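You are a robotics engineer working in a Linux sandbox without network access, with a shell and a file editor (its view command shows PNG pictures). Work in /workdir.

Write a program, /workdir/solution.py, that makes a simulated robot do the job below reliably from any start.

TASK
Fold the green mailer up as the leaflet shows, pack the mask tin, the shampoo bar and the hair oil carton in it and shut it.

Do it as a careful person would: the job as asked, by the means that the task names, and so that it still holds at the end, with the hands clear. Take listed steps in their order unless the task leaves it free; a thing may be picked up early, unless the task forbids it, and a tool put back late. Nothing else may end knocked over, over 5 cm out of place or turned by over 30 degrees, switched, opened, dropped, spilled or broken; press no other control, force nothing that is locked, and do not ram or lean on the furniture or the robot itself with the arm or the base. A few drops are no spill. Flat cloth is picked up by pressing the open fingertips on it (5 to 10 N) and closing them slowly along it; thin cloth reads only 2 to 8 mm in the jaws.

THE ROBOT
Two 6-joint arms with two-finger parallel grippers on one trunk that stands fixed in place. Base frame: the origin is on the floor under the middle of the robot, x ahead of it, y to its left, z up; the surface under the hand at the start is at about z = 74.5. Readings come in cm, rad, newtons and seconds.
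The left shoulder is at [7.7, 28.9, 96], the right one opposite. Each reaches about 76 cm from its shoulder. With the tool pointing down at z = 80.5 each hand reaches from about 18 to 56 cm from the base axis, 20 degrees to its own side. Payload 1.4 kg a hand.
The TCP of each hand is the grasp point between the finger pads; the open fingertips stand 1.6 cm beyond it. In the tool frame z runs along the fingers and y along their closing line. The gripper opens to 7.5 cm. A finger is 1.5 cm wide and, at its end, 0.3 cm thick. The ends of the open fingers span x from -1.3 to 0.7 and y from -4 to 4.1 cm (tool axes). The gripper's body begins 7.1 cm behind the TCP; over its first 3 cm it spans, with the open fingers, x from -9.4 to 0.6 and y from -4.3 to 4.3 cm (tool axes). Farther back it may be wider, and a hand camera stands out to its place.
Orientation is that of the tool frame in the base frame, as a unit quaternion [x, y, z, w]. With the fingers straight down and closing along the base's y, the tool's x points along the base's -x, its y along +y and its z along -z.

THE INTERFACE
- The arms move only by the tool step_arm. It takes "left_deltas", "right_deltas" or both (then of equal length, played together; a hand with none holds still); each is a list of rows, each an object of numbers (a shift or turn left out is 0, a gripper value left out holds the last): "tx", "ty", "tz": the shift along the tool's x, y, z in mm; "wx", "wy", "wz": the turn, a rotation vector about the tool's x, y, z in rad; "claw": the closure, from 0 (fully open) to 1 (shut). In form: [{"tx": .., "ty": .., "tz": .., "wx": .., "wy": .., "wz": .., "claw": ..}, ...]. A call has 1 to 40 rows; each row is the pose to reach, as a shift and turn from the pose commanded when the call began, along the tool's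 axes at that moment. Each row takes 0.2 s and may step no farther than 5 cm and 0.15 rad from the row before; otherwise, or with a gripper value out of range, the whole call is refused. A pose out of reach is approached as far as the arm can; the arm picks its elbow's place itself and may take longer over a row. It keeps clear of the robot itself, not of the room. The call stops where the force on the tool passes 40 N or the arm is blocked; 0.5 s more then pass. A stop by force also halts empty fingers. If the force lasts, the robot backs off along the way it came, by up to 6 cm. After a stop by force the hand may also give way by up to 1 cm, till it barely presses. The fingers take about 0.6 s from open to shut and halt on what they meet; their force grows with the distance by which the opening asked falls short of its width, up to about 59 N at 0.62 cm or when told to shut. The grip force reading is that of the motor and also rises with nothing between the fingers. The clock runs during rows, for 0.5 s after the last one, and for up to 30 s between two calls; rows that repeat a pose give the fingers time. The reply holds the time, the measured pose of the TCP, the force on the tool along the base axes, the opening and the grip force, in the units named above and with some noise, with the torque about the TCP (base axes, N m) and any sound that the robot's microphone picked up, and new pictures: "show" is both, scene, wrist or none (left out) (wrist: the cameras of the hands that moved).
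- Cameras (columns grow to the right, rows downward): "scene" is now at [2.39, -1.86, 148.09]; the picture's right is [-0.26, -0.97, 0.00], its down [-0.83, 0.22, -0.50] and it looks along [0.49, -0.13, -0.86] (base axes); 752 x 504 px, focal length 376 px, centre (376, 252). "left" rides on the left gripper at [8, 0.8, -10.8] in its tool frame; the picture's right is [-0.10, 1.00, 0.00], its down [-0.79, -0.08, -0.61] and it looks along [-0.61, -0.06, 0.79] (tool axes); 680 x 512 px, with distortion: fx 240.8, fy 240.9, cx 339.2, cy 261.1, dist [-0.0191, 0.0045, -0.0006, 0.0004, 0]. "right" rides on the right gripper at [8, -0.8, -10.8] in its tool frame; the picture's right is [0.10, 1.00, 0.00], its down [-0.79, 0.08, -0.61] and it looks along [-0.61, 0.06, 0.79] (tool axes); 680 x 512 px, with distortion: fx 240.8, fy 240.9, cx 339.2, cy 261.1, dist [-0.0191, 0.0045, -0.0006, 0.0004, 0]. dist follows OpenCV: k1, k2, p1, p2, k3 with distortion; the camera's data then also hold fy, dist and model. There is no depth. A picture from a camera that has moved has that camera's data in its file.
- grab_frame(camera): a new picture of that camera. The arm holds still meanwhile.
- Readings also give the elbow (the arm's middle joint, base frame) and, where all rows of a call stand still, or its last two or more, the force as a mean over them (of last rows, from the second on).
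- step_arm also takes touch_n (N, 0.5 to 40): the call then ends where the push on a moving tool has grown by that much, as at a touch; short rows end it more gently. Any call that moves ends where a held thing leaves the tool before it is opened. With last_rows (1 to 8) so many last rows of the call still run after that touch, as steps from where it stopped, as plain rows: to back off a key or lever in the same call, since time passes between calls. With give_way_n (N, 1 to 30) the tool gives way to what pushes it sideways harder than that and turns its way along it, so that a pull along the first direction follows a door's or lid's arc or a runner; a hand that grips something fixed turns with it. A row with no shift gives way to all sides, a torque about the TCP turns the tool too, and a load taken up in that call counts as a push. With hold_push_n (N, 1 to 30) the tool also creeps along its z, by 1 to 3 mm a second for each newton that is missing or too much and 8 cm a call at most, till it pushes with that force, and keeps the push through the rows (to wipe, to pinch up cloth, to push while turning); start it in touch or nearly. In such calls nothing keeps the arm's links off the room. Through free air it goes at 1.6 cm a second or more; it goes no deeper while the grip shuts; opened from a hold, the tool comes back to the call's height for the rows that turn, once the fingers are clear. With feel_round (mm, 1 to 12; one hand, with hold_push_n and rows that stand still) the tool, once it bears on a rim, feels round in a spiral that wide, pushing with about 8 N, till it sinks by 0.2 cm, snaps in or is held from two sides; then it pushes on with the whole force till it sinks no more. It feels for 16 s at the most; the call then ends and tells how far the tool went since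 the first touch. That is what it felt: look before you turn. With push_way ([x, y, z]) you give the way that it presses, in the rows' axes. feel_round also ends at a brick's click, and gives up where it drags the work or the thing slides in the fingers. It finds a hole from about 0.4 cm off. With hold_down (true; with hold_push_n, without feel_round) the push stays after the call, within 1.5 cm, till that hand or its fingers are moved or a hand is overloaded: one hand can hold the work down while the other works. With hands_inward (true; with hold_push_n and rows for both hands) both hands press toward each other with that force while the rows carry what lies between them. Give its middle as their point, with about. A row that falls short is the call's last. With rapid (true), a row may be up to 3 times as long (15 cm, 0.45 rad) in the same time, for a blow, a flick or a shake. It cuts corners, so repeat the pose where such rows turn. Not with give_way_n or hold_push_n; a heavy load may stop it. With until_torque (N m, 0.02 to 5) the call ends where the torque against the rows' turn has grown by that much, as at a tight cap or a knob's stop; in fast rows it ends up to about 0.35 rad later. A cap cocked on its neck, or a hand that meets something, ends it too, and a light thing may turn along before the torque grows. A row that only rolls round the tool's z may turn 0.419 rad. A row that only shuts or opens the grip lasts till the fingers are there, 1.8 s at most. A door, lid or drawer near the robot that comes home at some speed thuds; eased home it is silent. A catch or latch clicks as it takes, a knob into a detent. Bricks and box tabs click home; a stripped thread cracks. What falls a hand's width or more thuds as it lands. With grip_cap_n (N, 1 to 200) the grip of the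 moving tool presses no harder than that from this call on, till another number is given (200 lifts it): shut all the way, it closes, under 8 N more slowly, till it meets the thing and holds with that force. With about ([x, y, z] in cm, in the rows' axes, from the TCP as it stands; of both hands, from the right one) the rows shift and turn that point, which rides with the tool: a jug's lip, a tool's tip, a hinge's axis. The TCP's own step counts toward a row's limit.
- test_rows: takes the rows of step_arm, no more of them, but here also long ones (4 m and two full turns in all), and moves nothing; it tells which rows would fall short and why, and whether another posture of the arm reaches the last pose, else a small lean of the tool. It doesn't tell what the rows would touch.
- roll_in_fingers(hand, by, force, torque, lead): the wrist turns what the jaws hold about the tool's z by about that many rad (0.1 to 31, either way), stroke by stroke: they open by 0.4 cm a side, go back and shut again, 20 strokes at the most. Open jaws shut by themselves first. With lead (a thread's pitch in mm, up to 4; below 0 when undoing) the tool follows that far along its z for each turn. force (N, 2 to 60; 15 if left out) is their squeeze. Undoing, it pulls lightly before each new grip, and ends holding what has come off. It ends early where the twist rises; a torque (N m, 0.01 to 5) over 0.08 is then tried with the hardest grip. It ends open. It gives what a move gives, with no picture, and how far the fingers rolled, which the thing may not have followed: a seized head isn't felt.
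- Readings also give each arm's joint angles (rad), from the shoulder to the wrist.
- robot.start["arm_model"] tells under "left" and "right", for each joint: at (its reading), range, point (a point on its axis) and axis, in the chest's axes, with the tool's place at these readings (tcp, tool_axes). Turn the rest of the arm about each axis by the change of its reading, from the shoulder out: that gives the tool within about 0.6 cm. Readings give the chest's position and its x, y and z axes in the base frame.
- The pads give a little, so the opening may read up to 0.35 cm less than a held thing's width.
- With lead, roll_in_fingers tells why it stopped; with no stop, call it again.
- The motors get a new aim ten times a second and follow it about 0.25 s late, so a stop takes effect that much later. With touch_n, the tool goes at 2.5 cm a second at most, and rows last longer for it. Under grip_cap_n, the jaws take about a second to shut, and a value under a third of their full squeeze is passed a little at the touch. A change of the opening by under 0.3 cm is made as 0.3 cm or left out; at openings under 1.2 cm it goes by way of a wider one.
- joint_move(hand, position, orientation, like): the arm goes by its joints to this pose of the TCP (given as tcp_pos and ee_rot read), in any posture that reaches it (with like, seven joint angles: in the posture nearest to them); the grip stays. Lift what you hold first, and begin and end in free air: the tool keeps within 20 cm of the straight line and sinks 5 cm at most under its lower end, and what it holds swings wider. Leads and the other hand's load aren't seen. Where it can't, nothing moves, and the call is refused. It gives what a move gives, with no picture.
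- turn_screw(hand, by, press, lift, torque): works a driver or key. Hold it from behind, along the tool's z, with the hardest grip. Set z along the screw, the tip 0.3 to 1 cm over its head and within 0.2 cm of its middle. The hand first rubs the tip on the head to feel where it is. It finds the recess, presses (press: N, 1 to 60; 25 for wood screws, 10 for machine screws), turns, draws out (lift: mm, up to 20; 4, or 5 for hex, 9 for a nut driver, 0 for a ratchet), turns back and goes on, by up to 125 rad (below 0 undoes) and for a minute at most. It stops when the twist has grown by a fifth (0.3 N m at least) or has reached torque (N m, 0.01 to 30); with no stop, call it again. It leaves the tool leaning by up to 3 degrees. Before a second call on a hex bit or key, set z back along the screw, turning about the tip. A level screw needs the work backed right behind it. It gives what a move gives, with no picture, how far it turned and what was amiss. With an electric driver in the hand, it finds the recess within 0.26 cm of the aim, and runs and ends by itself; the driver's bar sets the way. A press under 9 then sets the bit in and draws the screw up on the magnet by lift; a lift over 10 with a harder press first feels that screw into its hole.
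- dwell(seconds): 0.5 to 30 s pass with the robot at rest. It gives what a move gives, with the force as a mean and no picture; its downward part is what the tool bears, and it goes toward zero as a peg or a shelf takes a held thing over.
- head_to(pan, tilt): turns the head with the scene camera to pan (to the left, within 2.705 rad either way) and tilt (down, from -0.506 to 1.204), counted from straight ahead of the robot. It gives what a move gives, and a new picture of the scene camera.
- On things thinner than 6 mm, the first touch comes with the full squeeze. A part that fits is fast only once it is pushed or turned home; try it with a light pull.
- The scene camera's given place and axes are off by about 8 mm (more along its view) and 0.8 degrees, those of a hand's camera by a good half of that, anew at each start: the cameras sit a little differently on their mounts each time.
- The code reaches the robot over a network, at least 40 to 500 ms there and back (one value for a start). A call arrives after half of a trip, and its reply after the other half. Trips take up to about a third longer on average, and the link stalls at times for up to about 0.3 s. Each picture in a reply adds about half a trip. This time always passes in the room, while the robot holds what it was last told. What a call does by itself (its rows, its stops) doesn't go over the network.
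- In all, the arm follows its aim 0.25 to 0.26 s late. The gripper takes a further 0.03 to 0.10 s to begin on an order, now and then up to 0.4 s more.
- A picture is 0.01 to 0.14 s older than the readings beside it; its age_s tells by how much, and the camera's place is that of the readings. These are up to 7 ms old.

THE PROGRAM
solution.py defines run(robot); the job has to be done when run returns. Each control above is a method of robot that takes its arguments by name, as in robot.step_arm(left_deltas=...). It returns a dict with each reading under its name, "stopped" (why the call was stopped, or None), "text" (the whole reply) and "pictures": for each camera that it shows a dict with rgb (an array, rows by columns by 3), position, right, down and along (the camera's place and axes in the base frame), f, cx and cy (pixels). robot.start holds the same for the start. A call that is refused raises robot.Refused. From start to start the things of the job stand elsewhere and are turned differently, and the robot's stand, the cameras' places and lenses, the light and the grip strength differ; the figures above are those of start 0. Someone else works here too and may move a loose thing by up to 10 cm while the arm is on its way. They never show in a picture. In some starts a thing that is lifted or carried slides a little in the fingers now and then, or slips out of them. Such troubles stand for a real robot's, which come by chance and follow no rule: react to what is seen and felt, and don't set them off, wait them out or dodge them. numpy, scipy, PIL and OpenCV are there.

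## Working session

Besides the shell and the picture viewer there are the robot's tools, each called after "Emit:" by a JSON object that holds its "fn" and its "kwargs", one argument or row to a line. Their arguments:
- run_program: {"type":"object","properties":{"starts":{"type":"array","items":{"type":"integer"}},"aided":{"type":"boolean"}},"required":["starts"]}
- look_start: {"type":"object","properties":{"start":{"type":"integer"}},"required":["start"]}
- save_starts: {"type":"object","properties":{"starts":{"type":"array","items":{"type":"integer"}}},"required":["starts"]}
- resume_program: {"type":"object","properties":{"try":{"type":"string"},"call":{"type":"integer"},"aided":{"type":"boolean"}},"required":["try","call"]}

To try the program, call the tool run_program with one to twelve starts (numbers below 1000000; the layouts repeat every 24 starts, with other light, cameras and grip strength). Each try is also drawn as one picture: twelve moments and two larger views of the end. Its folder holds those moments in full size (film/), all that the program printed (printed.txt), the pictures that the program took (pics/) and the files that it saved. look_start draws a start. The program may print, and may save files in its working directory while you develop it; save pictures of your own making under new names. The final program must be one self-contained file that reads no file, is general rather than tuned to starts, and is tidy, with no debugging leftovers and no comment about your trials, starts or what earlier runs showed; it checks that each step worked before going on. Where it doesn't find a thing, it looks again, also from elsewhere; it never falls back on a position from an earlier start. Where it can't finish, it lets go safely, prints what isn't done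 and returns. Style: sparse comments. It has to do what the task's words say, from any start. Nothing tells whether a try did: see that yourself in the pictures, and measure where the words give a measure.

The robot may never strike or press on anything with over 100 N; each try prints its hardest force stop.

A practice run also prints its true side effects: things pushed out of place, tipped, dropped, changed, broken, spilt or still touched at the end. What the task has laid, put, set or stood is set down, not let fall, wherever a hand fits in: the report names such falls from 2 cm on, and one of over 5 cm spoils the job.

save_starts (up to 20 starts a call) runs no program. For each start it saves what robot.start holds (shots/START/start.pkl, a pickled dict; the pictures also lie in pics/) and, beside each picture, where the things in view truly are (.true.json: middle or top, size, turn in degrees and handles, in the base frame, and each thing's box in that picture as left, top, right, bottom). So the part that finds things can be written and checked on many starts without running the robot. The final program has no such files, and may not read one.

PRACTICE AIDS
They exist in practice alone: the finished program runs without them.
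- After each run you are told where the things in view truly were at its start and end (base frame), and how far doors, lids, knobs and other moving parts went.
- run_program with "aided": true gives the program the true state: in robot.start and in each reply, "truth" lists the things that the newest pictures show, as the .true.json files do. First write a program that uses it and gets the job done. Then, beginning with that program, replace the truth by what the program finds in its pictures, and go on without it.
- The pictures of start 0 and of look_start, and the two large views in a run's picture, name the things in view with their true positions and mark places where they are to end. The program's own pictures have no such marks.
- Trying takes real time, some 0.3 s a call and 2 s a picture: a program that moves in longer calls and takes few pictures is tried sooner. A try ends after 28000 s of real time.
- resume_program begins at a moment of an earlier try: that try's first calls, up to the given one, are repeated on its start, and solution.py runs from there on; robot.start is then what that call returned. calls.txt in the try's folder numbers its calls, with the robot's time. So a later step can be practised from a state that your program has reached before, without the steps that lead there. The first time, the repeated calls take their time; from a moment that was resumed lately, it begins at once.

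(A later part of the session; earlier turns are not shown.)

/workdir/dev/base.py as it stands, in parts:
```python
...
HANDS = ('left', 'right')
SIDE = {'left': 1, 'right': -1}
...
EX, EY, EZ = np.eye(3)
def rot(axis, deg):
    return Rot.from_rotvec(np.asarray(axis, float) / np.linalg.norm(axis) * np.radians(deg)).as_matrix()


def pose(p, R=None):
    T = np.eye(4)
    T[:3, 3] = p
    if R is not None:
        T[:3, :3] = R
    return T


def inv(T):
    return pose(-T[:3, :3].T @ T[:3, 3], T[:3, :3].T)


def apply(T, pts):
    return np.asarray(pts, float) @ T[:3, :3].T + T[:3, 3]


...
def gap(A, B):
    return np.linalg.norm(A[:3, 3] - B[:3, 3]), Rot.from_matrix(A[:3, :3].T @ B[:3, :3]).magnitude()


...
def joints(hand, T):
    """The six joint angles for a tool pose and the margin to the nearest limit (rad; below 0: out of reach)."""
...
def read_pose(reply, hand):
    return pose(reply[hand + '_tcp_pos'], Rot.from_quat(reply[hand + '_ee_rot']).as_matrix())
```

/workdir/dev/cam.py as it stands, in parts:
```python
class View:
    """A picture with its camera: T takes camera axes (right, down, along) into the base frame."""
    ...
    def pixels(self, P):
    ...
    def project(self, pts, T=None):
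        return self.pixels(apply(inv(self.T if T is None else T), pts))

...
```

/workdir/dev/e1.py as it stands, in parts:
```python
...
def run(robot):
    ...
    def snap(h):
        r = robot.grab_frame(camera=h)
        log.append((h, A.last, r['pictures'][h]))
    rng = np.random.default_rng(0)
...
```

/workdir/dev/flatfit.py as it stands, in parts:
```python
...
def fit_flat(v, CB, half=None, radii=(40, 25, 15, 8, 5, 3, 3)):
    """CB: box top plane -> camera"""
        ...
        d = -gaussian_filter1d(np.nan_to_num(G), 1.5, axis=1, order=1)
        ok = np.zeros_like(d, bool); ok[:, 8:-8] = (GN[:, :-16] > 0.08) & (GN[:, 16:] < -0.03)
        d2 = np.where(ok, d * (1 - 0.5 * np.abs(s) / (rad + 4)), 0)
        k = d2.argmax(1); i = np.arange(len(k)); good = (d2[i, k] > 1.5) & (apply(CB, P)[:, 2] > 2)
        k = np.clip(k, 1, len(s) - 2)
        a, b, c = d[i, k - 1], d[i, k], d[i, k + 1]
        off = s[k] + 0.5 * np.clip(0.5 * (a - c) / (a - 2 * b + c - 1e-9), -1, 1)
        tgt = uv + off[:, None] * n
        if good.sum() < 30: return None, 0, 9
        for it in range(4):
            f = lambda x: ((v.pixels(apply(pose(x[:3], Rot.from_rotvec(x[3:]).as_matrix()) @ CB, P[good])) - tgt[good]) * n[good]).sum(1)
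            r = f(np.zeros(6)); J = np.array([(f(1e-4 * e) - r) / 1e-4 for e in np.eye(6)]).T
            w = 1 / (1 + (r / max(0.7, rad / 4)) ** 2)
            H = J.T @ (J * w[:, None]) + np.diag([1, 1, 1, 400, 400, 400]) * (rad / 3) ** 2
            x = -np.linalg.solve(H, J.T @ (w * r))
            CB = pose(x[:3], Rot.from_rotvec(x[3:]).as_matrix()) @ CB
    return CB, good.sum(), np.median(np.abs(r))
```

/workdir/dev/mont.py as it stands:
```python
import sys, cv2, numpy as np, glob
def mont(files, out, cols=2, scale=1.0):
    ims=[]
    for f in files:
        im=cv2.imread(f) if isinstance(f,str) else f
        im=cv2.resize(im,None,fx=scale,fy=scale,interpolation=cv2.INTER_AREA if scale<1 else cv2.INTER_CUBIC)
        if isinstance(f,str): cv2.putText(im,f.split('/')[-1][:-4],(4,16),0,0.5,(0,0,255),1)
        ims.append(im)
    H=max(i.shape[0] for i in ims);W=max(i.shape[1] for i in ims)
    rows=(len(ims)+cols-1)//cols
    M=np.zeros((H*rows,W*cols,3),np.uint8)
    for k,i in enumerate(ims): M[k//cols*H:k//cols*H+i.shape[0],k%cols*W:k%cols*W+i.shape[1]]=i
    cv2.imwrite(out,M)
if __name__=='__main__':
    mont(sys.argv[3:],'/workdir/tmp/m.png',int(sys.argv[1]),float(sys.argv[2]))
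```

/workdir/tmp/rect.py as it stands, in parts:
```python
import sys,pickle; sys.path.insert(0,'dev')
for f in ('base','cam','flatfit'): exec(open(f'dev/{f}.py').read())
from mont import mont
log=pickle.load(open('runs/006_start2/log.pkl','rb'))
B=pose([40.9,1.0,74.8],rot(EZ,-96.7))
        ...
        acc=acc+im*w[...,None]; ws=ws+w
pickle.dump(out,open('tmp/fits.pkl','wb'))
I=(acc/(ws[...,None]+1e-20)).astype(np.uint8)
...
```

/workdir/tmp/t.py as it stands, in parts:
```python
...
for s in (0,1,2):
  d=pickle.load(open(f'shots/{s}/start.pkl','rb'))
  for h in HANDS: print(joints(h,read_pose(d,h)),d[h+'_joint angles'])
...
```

View /workdir/tmp/m.png

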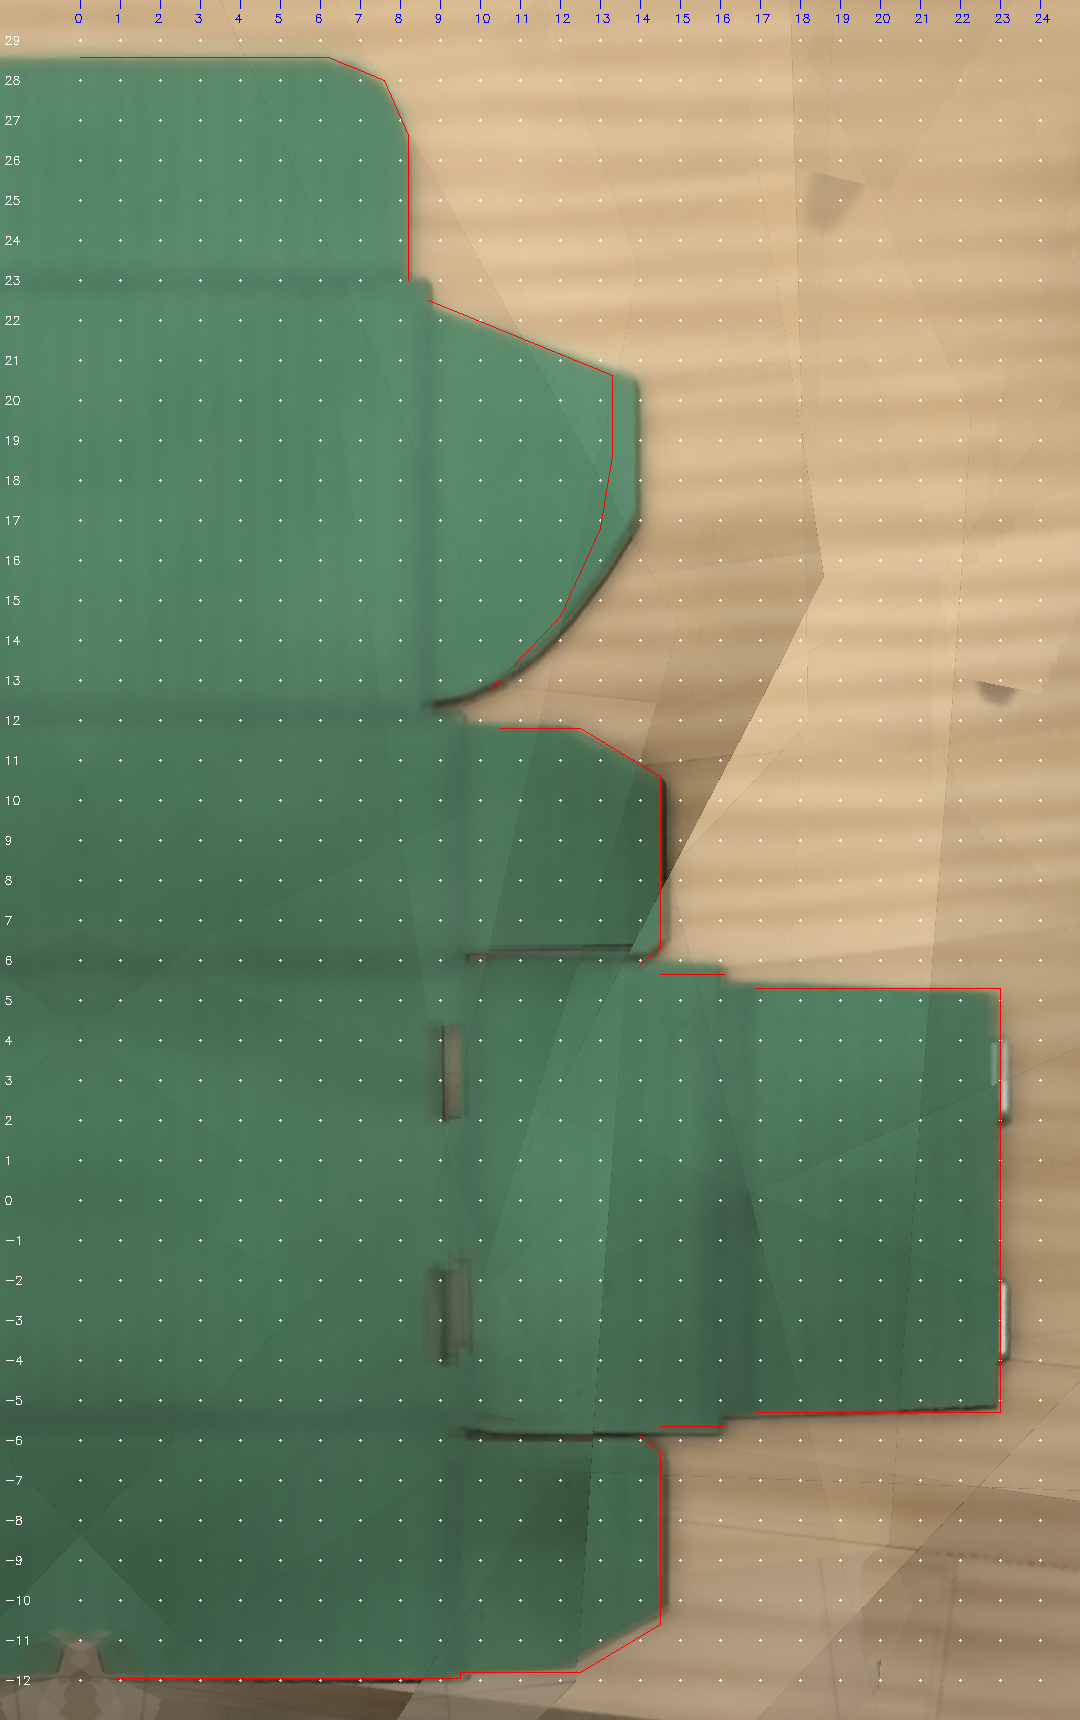

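```bash
cd /workdir; cat > tmp/ba.py <<'E'
import sys,pickle; sys.path.insert(0,'dev')
for f in ('base','cam'): exec(open(f'dev/{f}.py').read())
src=open('dev/flatfit.py').read().replace("return CB, good.sum(), np.median(np.abs(r))","return CB, good.sum(), np.median(np.abs(r)), P[good], tgt[good], n[good], np.nonzero(good)[0]").replace("return None, 0, 9","return None,0,9,0,0,0,0")
exec(src)
from scipy.optimize import least_squares
np.set_printoptions(precision=2,suppress=True,linewidth=200)
log=pickle.load(open('runs/006_start2/log.pkl','rb'))
fits=pickle.load(open('tmp/fits.pkl','rb'))
def half(p):
    ey,ex1,ex,ey2,ey3,oy,iy0,iy1,ix,w1,w2,w3,w4,w5,wx,w6,w7,tx,tr,ty=p
    arc=[(tx-tr+tr*np.cos(a),ty-tr+tr*np.sin(a)) for a in np.linspace(0,np.pi/2,5)]
    return [(1.2,-11.95),(9.3,-11.95),None,(9.8,-ey),(ex1,-ey),(ex,-ey2),(ex,-ey3),None,(14.8,-oy),(16.0,-oy),None,(16.9,-iy0),(ix,-iy1),(ix,-4.1),None,(ix,-1.8),(ix,1.8),None,(ix,4.1),(ix,iy1),(16.9,iy0),None,(16,oy),(14.8,oy),None,
      (ex,ey3),(ex,ey2),(ex1,ey),(10.3,ey),None,(10,w1),(11,w2),(12,w3),(13,w4),(wx,w5),(wx,w6),(9,w7),None,(tx,23.3)]+arc+[(0,ty)]
p=np.array([11.8,12.35,14.6,10.3,6.4,5.8,5.45,5.15,22.95,12.7,13.25,14.15,15.45,17,13.95,20.5,22.2,8.35,2.2,28.55])
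CBs=[f[3] for f in fits]; V=[View(l[2]) for l in log]
for rnd in range(3):
    H=half(p); obs=[]
    segs=[(i,i+1) for i in range(len(H)-1) if H[i] is not None and H[i+1] is not None and np.linalg.norm(np.subtract(H[i],H[i+1]))>=0.45]
    idx=[];tt=[]
    for a,b in segs:
        n=int(np.ceil(np.linalg.norm(np.subtract(H[a],H[b]))/0.3)); idx+=[a]*n; tt+=list((np.arange(n)+.5)/n)
    idx=np.array(idx);tt=np.array(tt)[:,None]
    def pts(p):
        h=np.array([q if q is not None else (0,0) for q in half(p)]); P=h[idx]*(1-tt)+h[idx+1]*tt; P=np.r_[P,P*[-1,1]]; return np.c_[P,0*P[:,0]]
    for k,v in enumerate(V):
        o=fit_flat(v,CBs[k],H,(10,6,3,3)); CBs[k]=o[0]; obs.append(o)
    print('res',np.median([o[2] for o in obs]),max(o[2] for o in obs))
    S=0;g=0
    for k,o in enumerate(obs):
        f=lambda x,p:((V[k].pixels(apply(pose(x[:3],Rot.from_rotvec(x[3:]).as_matrix())@o[0],pts(p)[o[6]]))-o[4])*o[5]).sum(1)
        r=f(np.zeros(6),p); w=1/(1+(r/.6)**2)
        Jx=np.array([(f(1e-4*e,p)-r)/1e-4 for e in np.eye(6)]).T; Jp=np.array([(f(np.zeros(6),p+1e-4*e)-r)/1e-4 for e in np.eye(len(p))]).T
        Jp=Jp-Jx@np.linalg.solve(Jx.T@(Jx*w[:,None]),Jx.T@(Jp*w[:,None]))
        S=S+Jp.T@(Jp*w[:,None]); g=g+Jp.T@(w*r)
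    pr=np.ones(len(p))*1e-1; pr[8]=1e7; pr[-1]=1e2
    S=S+np.diag(pr); g[8]+=1e7*(p[8]-23.0)
    p=p-np.linalg.solve(S,g); print(p)
pickle.dump((half(p),[(f[0],f[1],f[2],CB,o[1],o[2]) for f,CB,o in zip(fits,CBs,obs)]),open('tmp/fits2.pkl','wb'))
B=pose([40.9,1.0,74.8],rot(EZ,-96.7))
for f,CB in list(zip(fits,CBs))[::2]:
    h,r,T=f[:3]; Tt=B@inv(CB); D=Tt@inv(T)
    tcp=np.array(r[h+'_tcp_pos']) if h!='scene' else B[:3,3]
    print(h,'tcp err',apply(D,tcp)-tcp,'rot',np.degrees(Rot.from_matrix(D[:3,:3]).as_rotvec()), 'tool', np.degrees(Rot.from_matrix(D[:3,:3]).as_rotvec())@(read_pose(r,h)[:3,:3] if h!='scene' else np.eye(3)))
E
python3 tmp/ba.py
```

```text
res 0.27933447456251237 0.4164144914000184
[11.7  12.2  14.77 10.21  6.3   5.82  5.4   5.11 23.   12.57 13.14 14.01 15.2  16.94 14.13 20.47 22.28  8.28  2.27 28.73]
res 0.08491174109033976 0.14114145194172156
[11.68 12.15 14.78 10.2   6.37  5.82  5.4   5.1  23.   12.55 13.12 14.   15.18 16.92 14.14 20.46 22.28  8.28  2.26 28.74]
res 0.0759207407026683 0.14912173622794503
[11.68 12.14 14.78 10.2   6.48  5.82  5.39  5.1  23.   12.55 13.11 13.99 15.18 16.91 14.14 20.46 22.28  8.28  2.25 28.74]
scene tcp err [-1.   -0.33  1.58] rot [ 0.38  0.29 -0.16] tool [ 0.38  0.29 -0.16]
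left tcp err [-0.23  0.64 -0.35] rot [0.78 1.68 0.88] tool [ 1.79  0.06 -0.99]
left tcp err [0.06 0.11 0.21] rot [-0.82  1.79  0.64] tool [ 1.02  1.45 -1.08]
left tcp err [0.32 0.13 0.4 ] rot [-0.79  1.74  0.77] tool [ 0.6   1.44 -1.33]
left tcp err [ 0.09  0.77 -0.52] rot [0.94 1.9  0.22] tool [ 0.63  2.02 -0.26]
left tcp err [ 0.06  0.35 -0.14] rot [-0.44  1.58  1.19] tool [ 0.83  1.73 -0.63]
left tcp err [-0.23  0.6  -0.4 ] rot [-0.52  1.53  0.62] tool [ 1.56 -0.55 -0.5 ]
left tcp err [-0.07  0.42 -0.17] rot [-0.68  1.75  0.53] tool [ 1.42  1.16 -0.64]
left tcp err [0.37 0.52 0.11] rot [-0.44  1.96  0.61] tool [-0.83  1.42 -1.31]
left tcp err [-0.38  0.29 -0.09] rot [-0.59  1.76  0.41] tool [ 1.5  -0.27 -1.12]
left tcp err [ 0.03  0.16 -0.15] rot [-0.73  1.64  0.28] tool [ 0.57  1.72 -0.12]
left tcp err [-0.24  0.22 -0.01] rot [-0.71  1.77  0.31] tool [ 1.34  0.67 -1.22]
right tcp err [ 0.31 -0.76 -0.32] rot [-4.7   1.23  2.  ] tool [ 3.8  -1.14 -3.45]
right tcp err [ 1.19 -0.65 -0.07] rot [-5.31 -1.1   1.87] tool [ 3.13  2.95 -3.8 ]
right tcp err [ 0.72 -0.2  -0.05] rot [-2.93 -0.01  3.21] tool [-0.72  3.96 -1.64]
right tcp err [ 0.19  0.22 -0.21] rot [-3.71  1.23  2.16] tool [-2.04  3.41 -2.04]
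right tcp err [ 0.52 -0.6  -0.12] rot [-4.77  1.58  1.03] tool [ 3.08  2.03 -3.56]
right tcp err [ 0.73 -0.47 -0.33] rot [-4.85  0.1   1.43] tool [ 1.27  4.05 -2.75]
right tcp err [ 0.66  0.   -0.7 ] rot [-4.08  0.57  0.55] tool [ 1.39  3.62 -1.5 ]
right tcp err [ 0.24 -0.53 -0.23] rot [-3.71  2.06  2.22] tool [ 3.8   0.84 -2.79]
right tcp err [ 0.58 -0.47  0.56] rot [-5.4   1.71  1.69] tool [ 3.11 -0.95 -4.94]
right tcp err [ 0.27  0.03 -0.03] rot [-4.47  1.23  1.98] tool [-2.2   3.23 -3.18]
right tcp err [ 0.07  0.29 -0.13] rot [-3.78  1.5   2.55] tool [-2.5   3.13 -2.65]
```

```bash
cd /workdir; cat > tmp/cal.py <<'E'
import sys,pickle; sys.path.insert(0,'dev')
for f in ('base','cam'): exec(open(f'dev/{f}.py').read())
from scipy.optimize import least_squares
np.set_printoptions(precision=2,suppress=True,linewidth=200)
half,fits=pickle.load(open('tmp/fits2.pkl','rb'))
def chain(hand,q):
    s=SIDE[hand]
    pts=[[6,30*s,96],[8,30*s,96],[8,30*s,122.4],[32.5,30*s,128.4],[39.9,30*s,128.4],[39.9,30*s,128.4]]
    axes=[-s*EZ,EY,EY,EY,s*EZ,-s*EX]; q0=[0,0,np.pi/2,0,np.pi/2,0]
    T=np.eye(4); out=[]
    for p,a,qq,z in zip(pts,axes,q,q0):
        out.append((apply(T,p),T[:3,:3]@a)); R=Rot.from_rotvec(a*(qq-z)).as_matrix(); T=T@pose(p-R@p,R)
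    return T@pose([56.53,30*s,124],np.array([[0,0,1],[0,1,0],[-1,0,0.]])),out
def grav(hand,q):
    T,o=chain(hand,q)
    ms=[(1.4,(o[1][0]+o[2][0])/2,1),(1.0,(o[2][0]+o[3][0])/2,2),(.45,(o[3][0]+o[4][0])/2,3),(.4,o[4][0],4),(.7,apply(T,[-3.5,0,-10]),5)]
    return np.array([sum(np.cross(c-o[i][0],[0,0,-9.81*m])@o[i][1]/100 for m,c,j in ms if j>=i) for i in range(6)])
se=lambda x: pose(x[:3],Rot.from_rotvec(np.radians(x[3:6])).as_matrix())
B=pose([40.9,1.0,74.8],rot(EZ,-96.7))
for h in HANDS:
    D=[f for f in fits if f[0]==h]
    Q=[joints(h,read_pose(f[1],h))[0] for f in D]; G=[grav(h,q) for q in Q]
    print('fk check',max(gap(chain(h,q)[0],read_pose(f[1],h))[0] for q,f in zip(Q,D)))
    X=np.mean([inv(read_pose(f[1],h))@f[2] for f in D],0); print(X[:3])
    dirs=[np.sign(Q[i]-Q[i-1]) if i else np.zeros(6) for i in range(len(Q))]
    for name,use in (('offs',[1,0,0,0]),('offs+flex',[1,1,0,0]),('+backlash',[1,1,1,0]),('+dir',[1,1,1,1])):
        def res(x,raw=False):
            r=[]
            for f,q,g,dr in zip(D,Q,G,dirs):
                dq=x[:6]+use[1]*x[6:12]*g+use[2]*x[12:18]*np.tanh(g/0.1)+use[3]*x[30:36]*dr
                Tt=chain(h,q+np.radians(dq))[0]; Xc=inv(read_pose(f[1],h))@f[2]@se(x[18:24])
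                Tm=B@se(x[24:30])@inv(f[3])@inv(Xc); E=inv(Tt)@Tm
                r.append(np.r_[Tt[:3,:3]@E[:3,3],np.degrees(Rot.from_matrix(E[:3,:3]).as_rotvec())])
            r=np.array(r)
            if raw: return r
            return np.r_[(r/[.05,.05,.05,.15,.15,.15]).ravel(),x[:6]/3,x[6:18]/1,x[18:24]/.4,x[24:30]/[.1,.1,.02,.02,.02,.3],x[30:]]
        x=least_squares(res,np.zeros(36)).x
        print(h,name,'rms',res(x,True).std(0),'\n  off',x[:6],'flex',x[6:12],'bl',x[12:18],'\n  cam',x[18:24],'B',x[24:30],'dir',x[30:])
E
python3 tmp/cal.py
```

```text
fk check 5.422982071392023e-14
[[ -0.1   -0.79  -0.61   7.95]
 [  1.    -0.08  -0.06   0.73]
 [ -0.    -0.61   0.79 -10.8 ]]
left offs rms [0.09 0.13 0.12 0.23 0.22 0.19] 
  off [-1.21  0.15  0.6   0.72 -1.04  0.57] flex [-0. -0.  0. -0.  0.  0.] bl [ 0.  0. -0. -0.  0.  0.] 
  cam [-0.17  0.36 -0.1   0.18 -0.08  0.07] B [-0.1  -0.33 -0.01 -0.05 -0.09  0.68] dir [0. 0. 0. 0. 0. 0.]
left offs+flex rms [0.07 0.11 0.1  0.17 0.19 0.16] 
  off [-1.25 -1.33  0.99  0.8  -1.04  0.55] flex [-0.    0.1  -0.01  0.72  0.59  0.08] bl [ 0. -0. -0.  0. -0.  0.] 
  cam [-0.19  0.23  0.04  0.18  0.01  0.07] B [-0.17 -0.46  0.01 -0.05 -0.05  0.76] dir [0. 0. 0. 0. 0. 0.]
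left +backlash rms [0.07 0.11 0.1  0.17 0.18 0.16] 
  off [-1.24 -1.18  0.97  0.79 -1.05  0.55] flex [-0.    0.09 -0.03  0.56  1.18  0.01] bl [ 0.   -0.13  0.11  0.08 -0.11  0.03] 
  cam [-0.19  0.23  0.03  0.19  0.02  0.08] B [-0.17 -0.46  0.01 -0.05 -0.05  0.76] dir [0. 0. 0. 0. 0. 0.]
left +dir rms [0.07 0.08 0.1  0.13 0.17 0.18] 
  off [-1.18 -0.92  0.71  0.85 -1.03  0.55] flex [ 0.    0.09 -0.04  0.6   0.61 -0.02] bl [ 0.   -0.1   0.08  0.04 -0.03 -0.24] 
  cam [-0.18  0.28  0.02  0.15  0.06  0.04] B [-0.1  -0.34  0.01 -0.05 -0.05  0.74] dir [-0.11 -0.07 -0.03 -0.04 -0.08 -0.02]
fk check 6.550880341146756e-14
[[  0.1   -0.79  -0.61   7.93]
 [  1.     0.08   0.06  -0.77]
 [ -0.    -0.61   0.79 -10.78]]
right offs rms [0.08 0.12 0.07 0.17 0.21 0.14] 
  off [ 0.12  0.39  0.09  2.46  2.92 -2.32] flex [-0.  0. -0. -0.  0.  0.] bl [-0.  0.  0.  0.  0. -0.] 
  cam [-0.09  0.39  0.16 -0.03 -0.09 -0.09] B [ 0.76 -0.76  0.02 -0.05  0.02 -0.43] dir [0. 0. 0. 0. 0. 0.]
right offs+flex rms [0.06 0.11 0.06 0.11 0.13 0.13] 
  off [ 0.13 -0.11 -0.43  2.55  3.   -2.34] flex [0.   0.03 0.09 0.58 0.58 0.28] bl [-0. -0. -0.  0.  0.  0.] 
  cam [-0.08  0.25  0.28 -0.08  0.01 -0.04] B [ 0.78 -0.76  0.02 -0.04  0.02 -0.37] dir [0. 0. 0. 0. 0. 0.]
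right +backlash rms [0.05 0.11 0.06 0.11 0.12 0.12] 
  off [ 0.13 -0.13 -0.24  2.51  2.99 -2.31] flex [-0.    0.03  0.06  0.31  0.11  0.02] bl [ 0.   -0.01 -0.03  0.15  0.08  0.15] 
  cam [-0.08  0.26  0.27 -0.07  0.   -0.04] B [ 0.78 -0.77  0.02 -0.04  0.02 -0.41] dir [0. 0. 0. 0. 0. 0.]
right +dir rms [0.04 0.08 0.06 0.11 0.13 0.14] 
  off [ 0.17  0.48 -0.68  2.57  3.01 -2.3 ] flex [ 0.   -0.01  0.08  0.36 -0.12 -0.01] bl [ 0.    0.05 -0.08  0.11  0.03 -0.1 ] 
  cam [-0.08  0.3   0.24 -0.07 -0.01 -0.04] B [ 0.67 -0.67  0.01 -0.03  0.02 -0.39] dir [-0.13  0.04  0.01  0.02 -0.1  -0.04]
```

```bash
cd /workdir
cat > tmp/top.py <<'E'
import sys,pickle; sys.path.insert(0,'dev')
for f in ('base','cam'): exec(open(f'dev/{f}.py').read())
from mont import mont
ys,xs=np.meshgrid(np.arange(55,-70,-0.4),np.arange(105,5,-0.4))
ims=[]
for s in range(24):
    v=View(pickle.load(open(f'shots/{s}/start.pkl','rb'))['pictures']['scene'])
    uv=v.project(np.stack([xs,ys,74.5+0*xs],-1)).astype(np.float32)
    im=cv2.remap(v.rgb[...,::-1],uv[...,0],uv[...,1],cv2.INTER_LINEAR)
    for x in range(20,100,10):
        for y in range(-60,55,10): cv2.circle(im,(int((55-y)/.4),int((105-x)/.4)),1 if (x%50 or y) else 3,(0,0,255),-1)
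    cv2.putText(im,str(s),(5,20),0,.7,(0,0,255),2); ims.append(im)
mont(ims,'tmp/m.png',5,1)
E
python3 tmp/top.py
```

```text
(no output)
```

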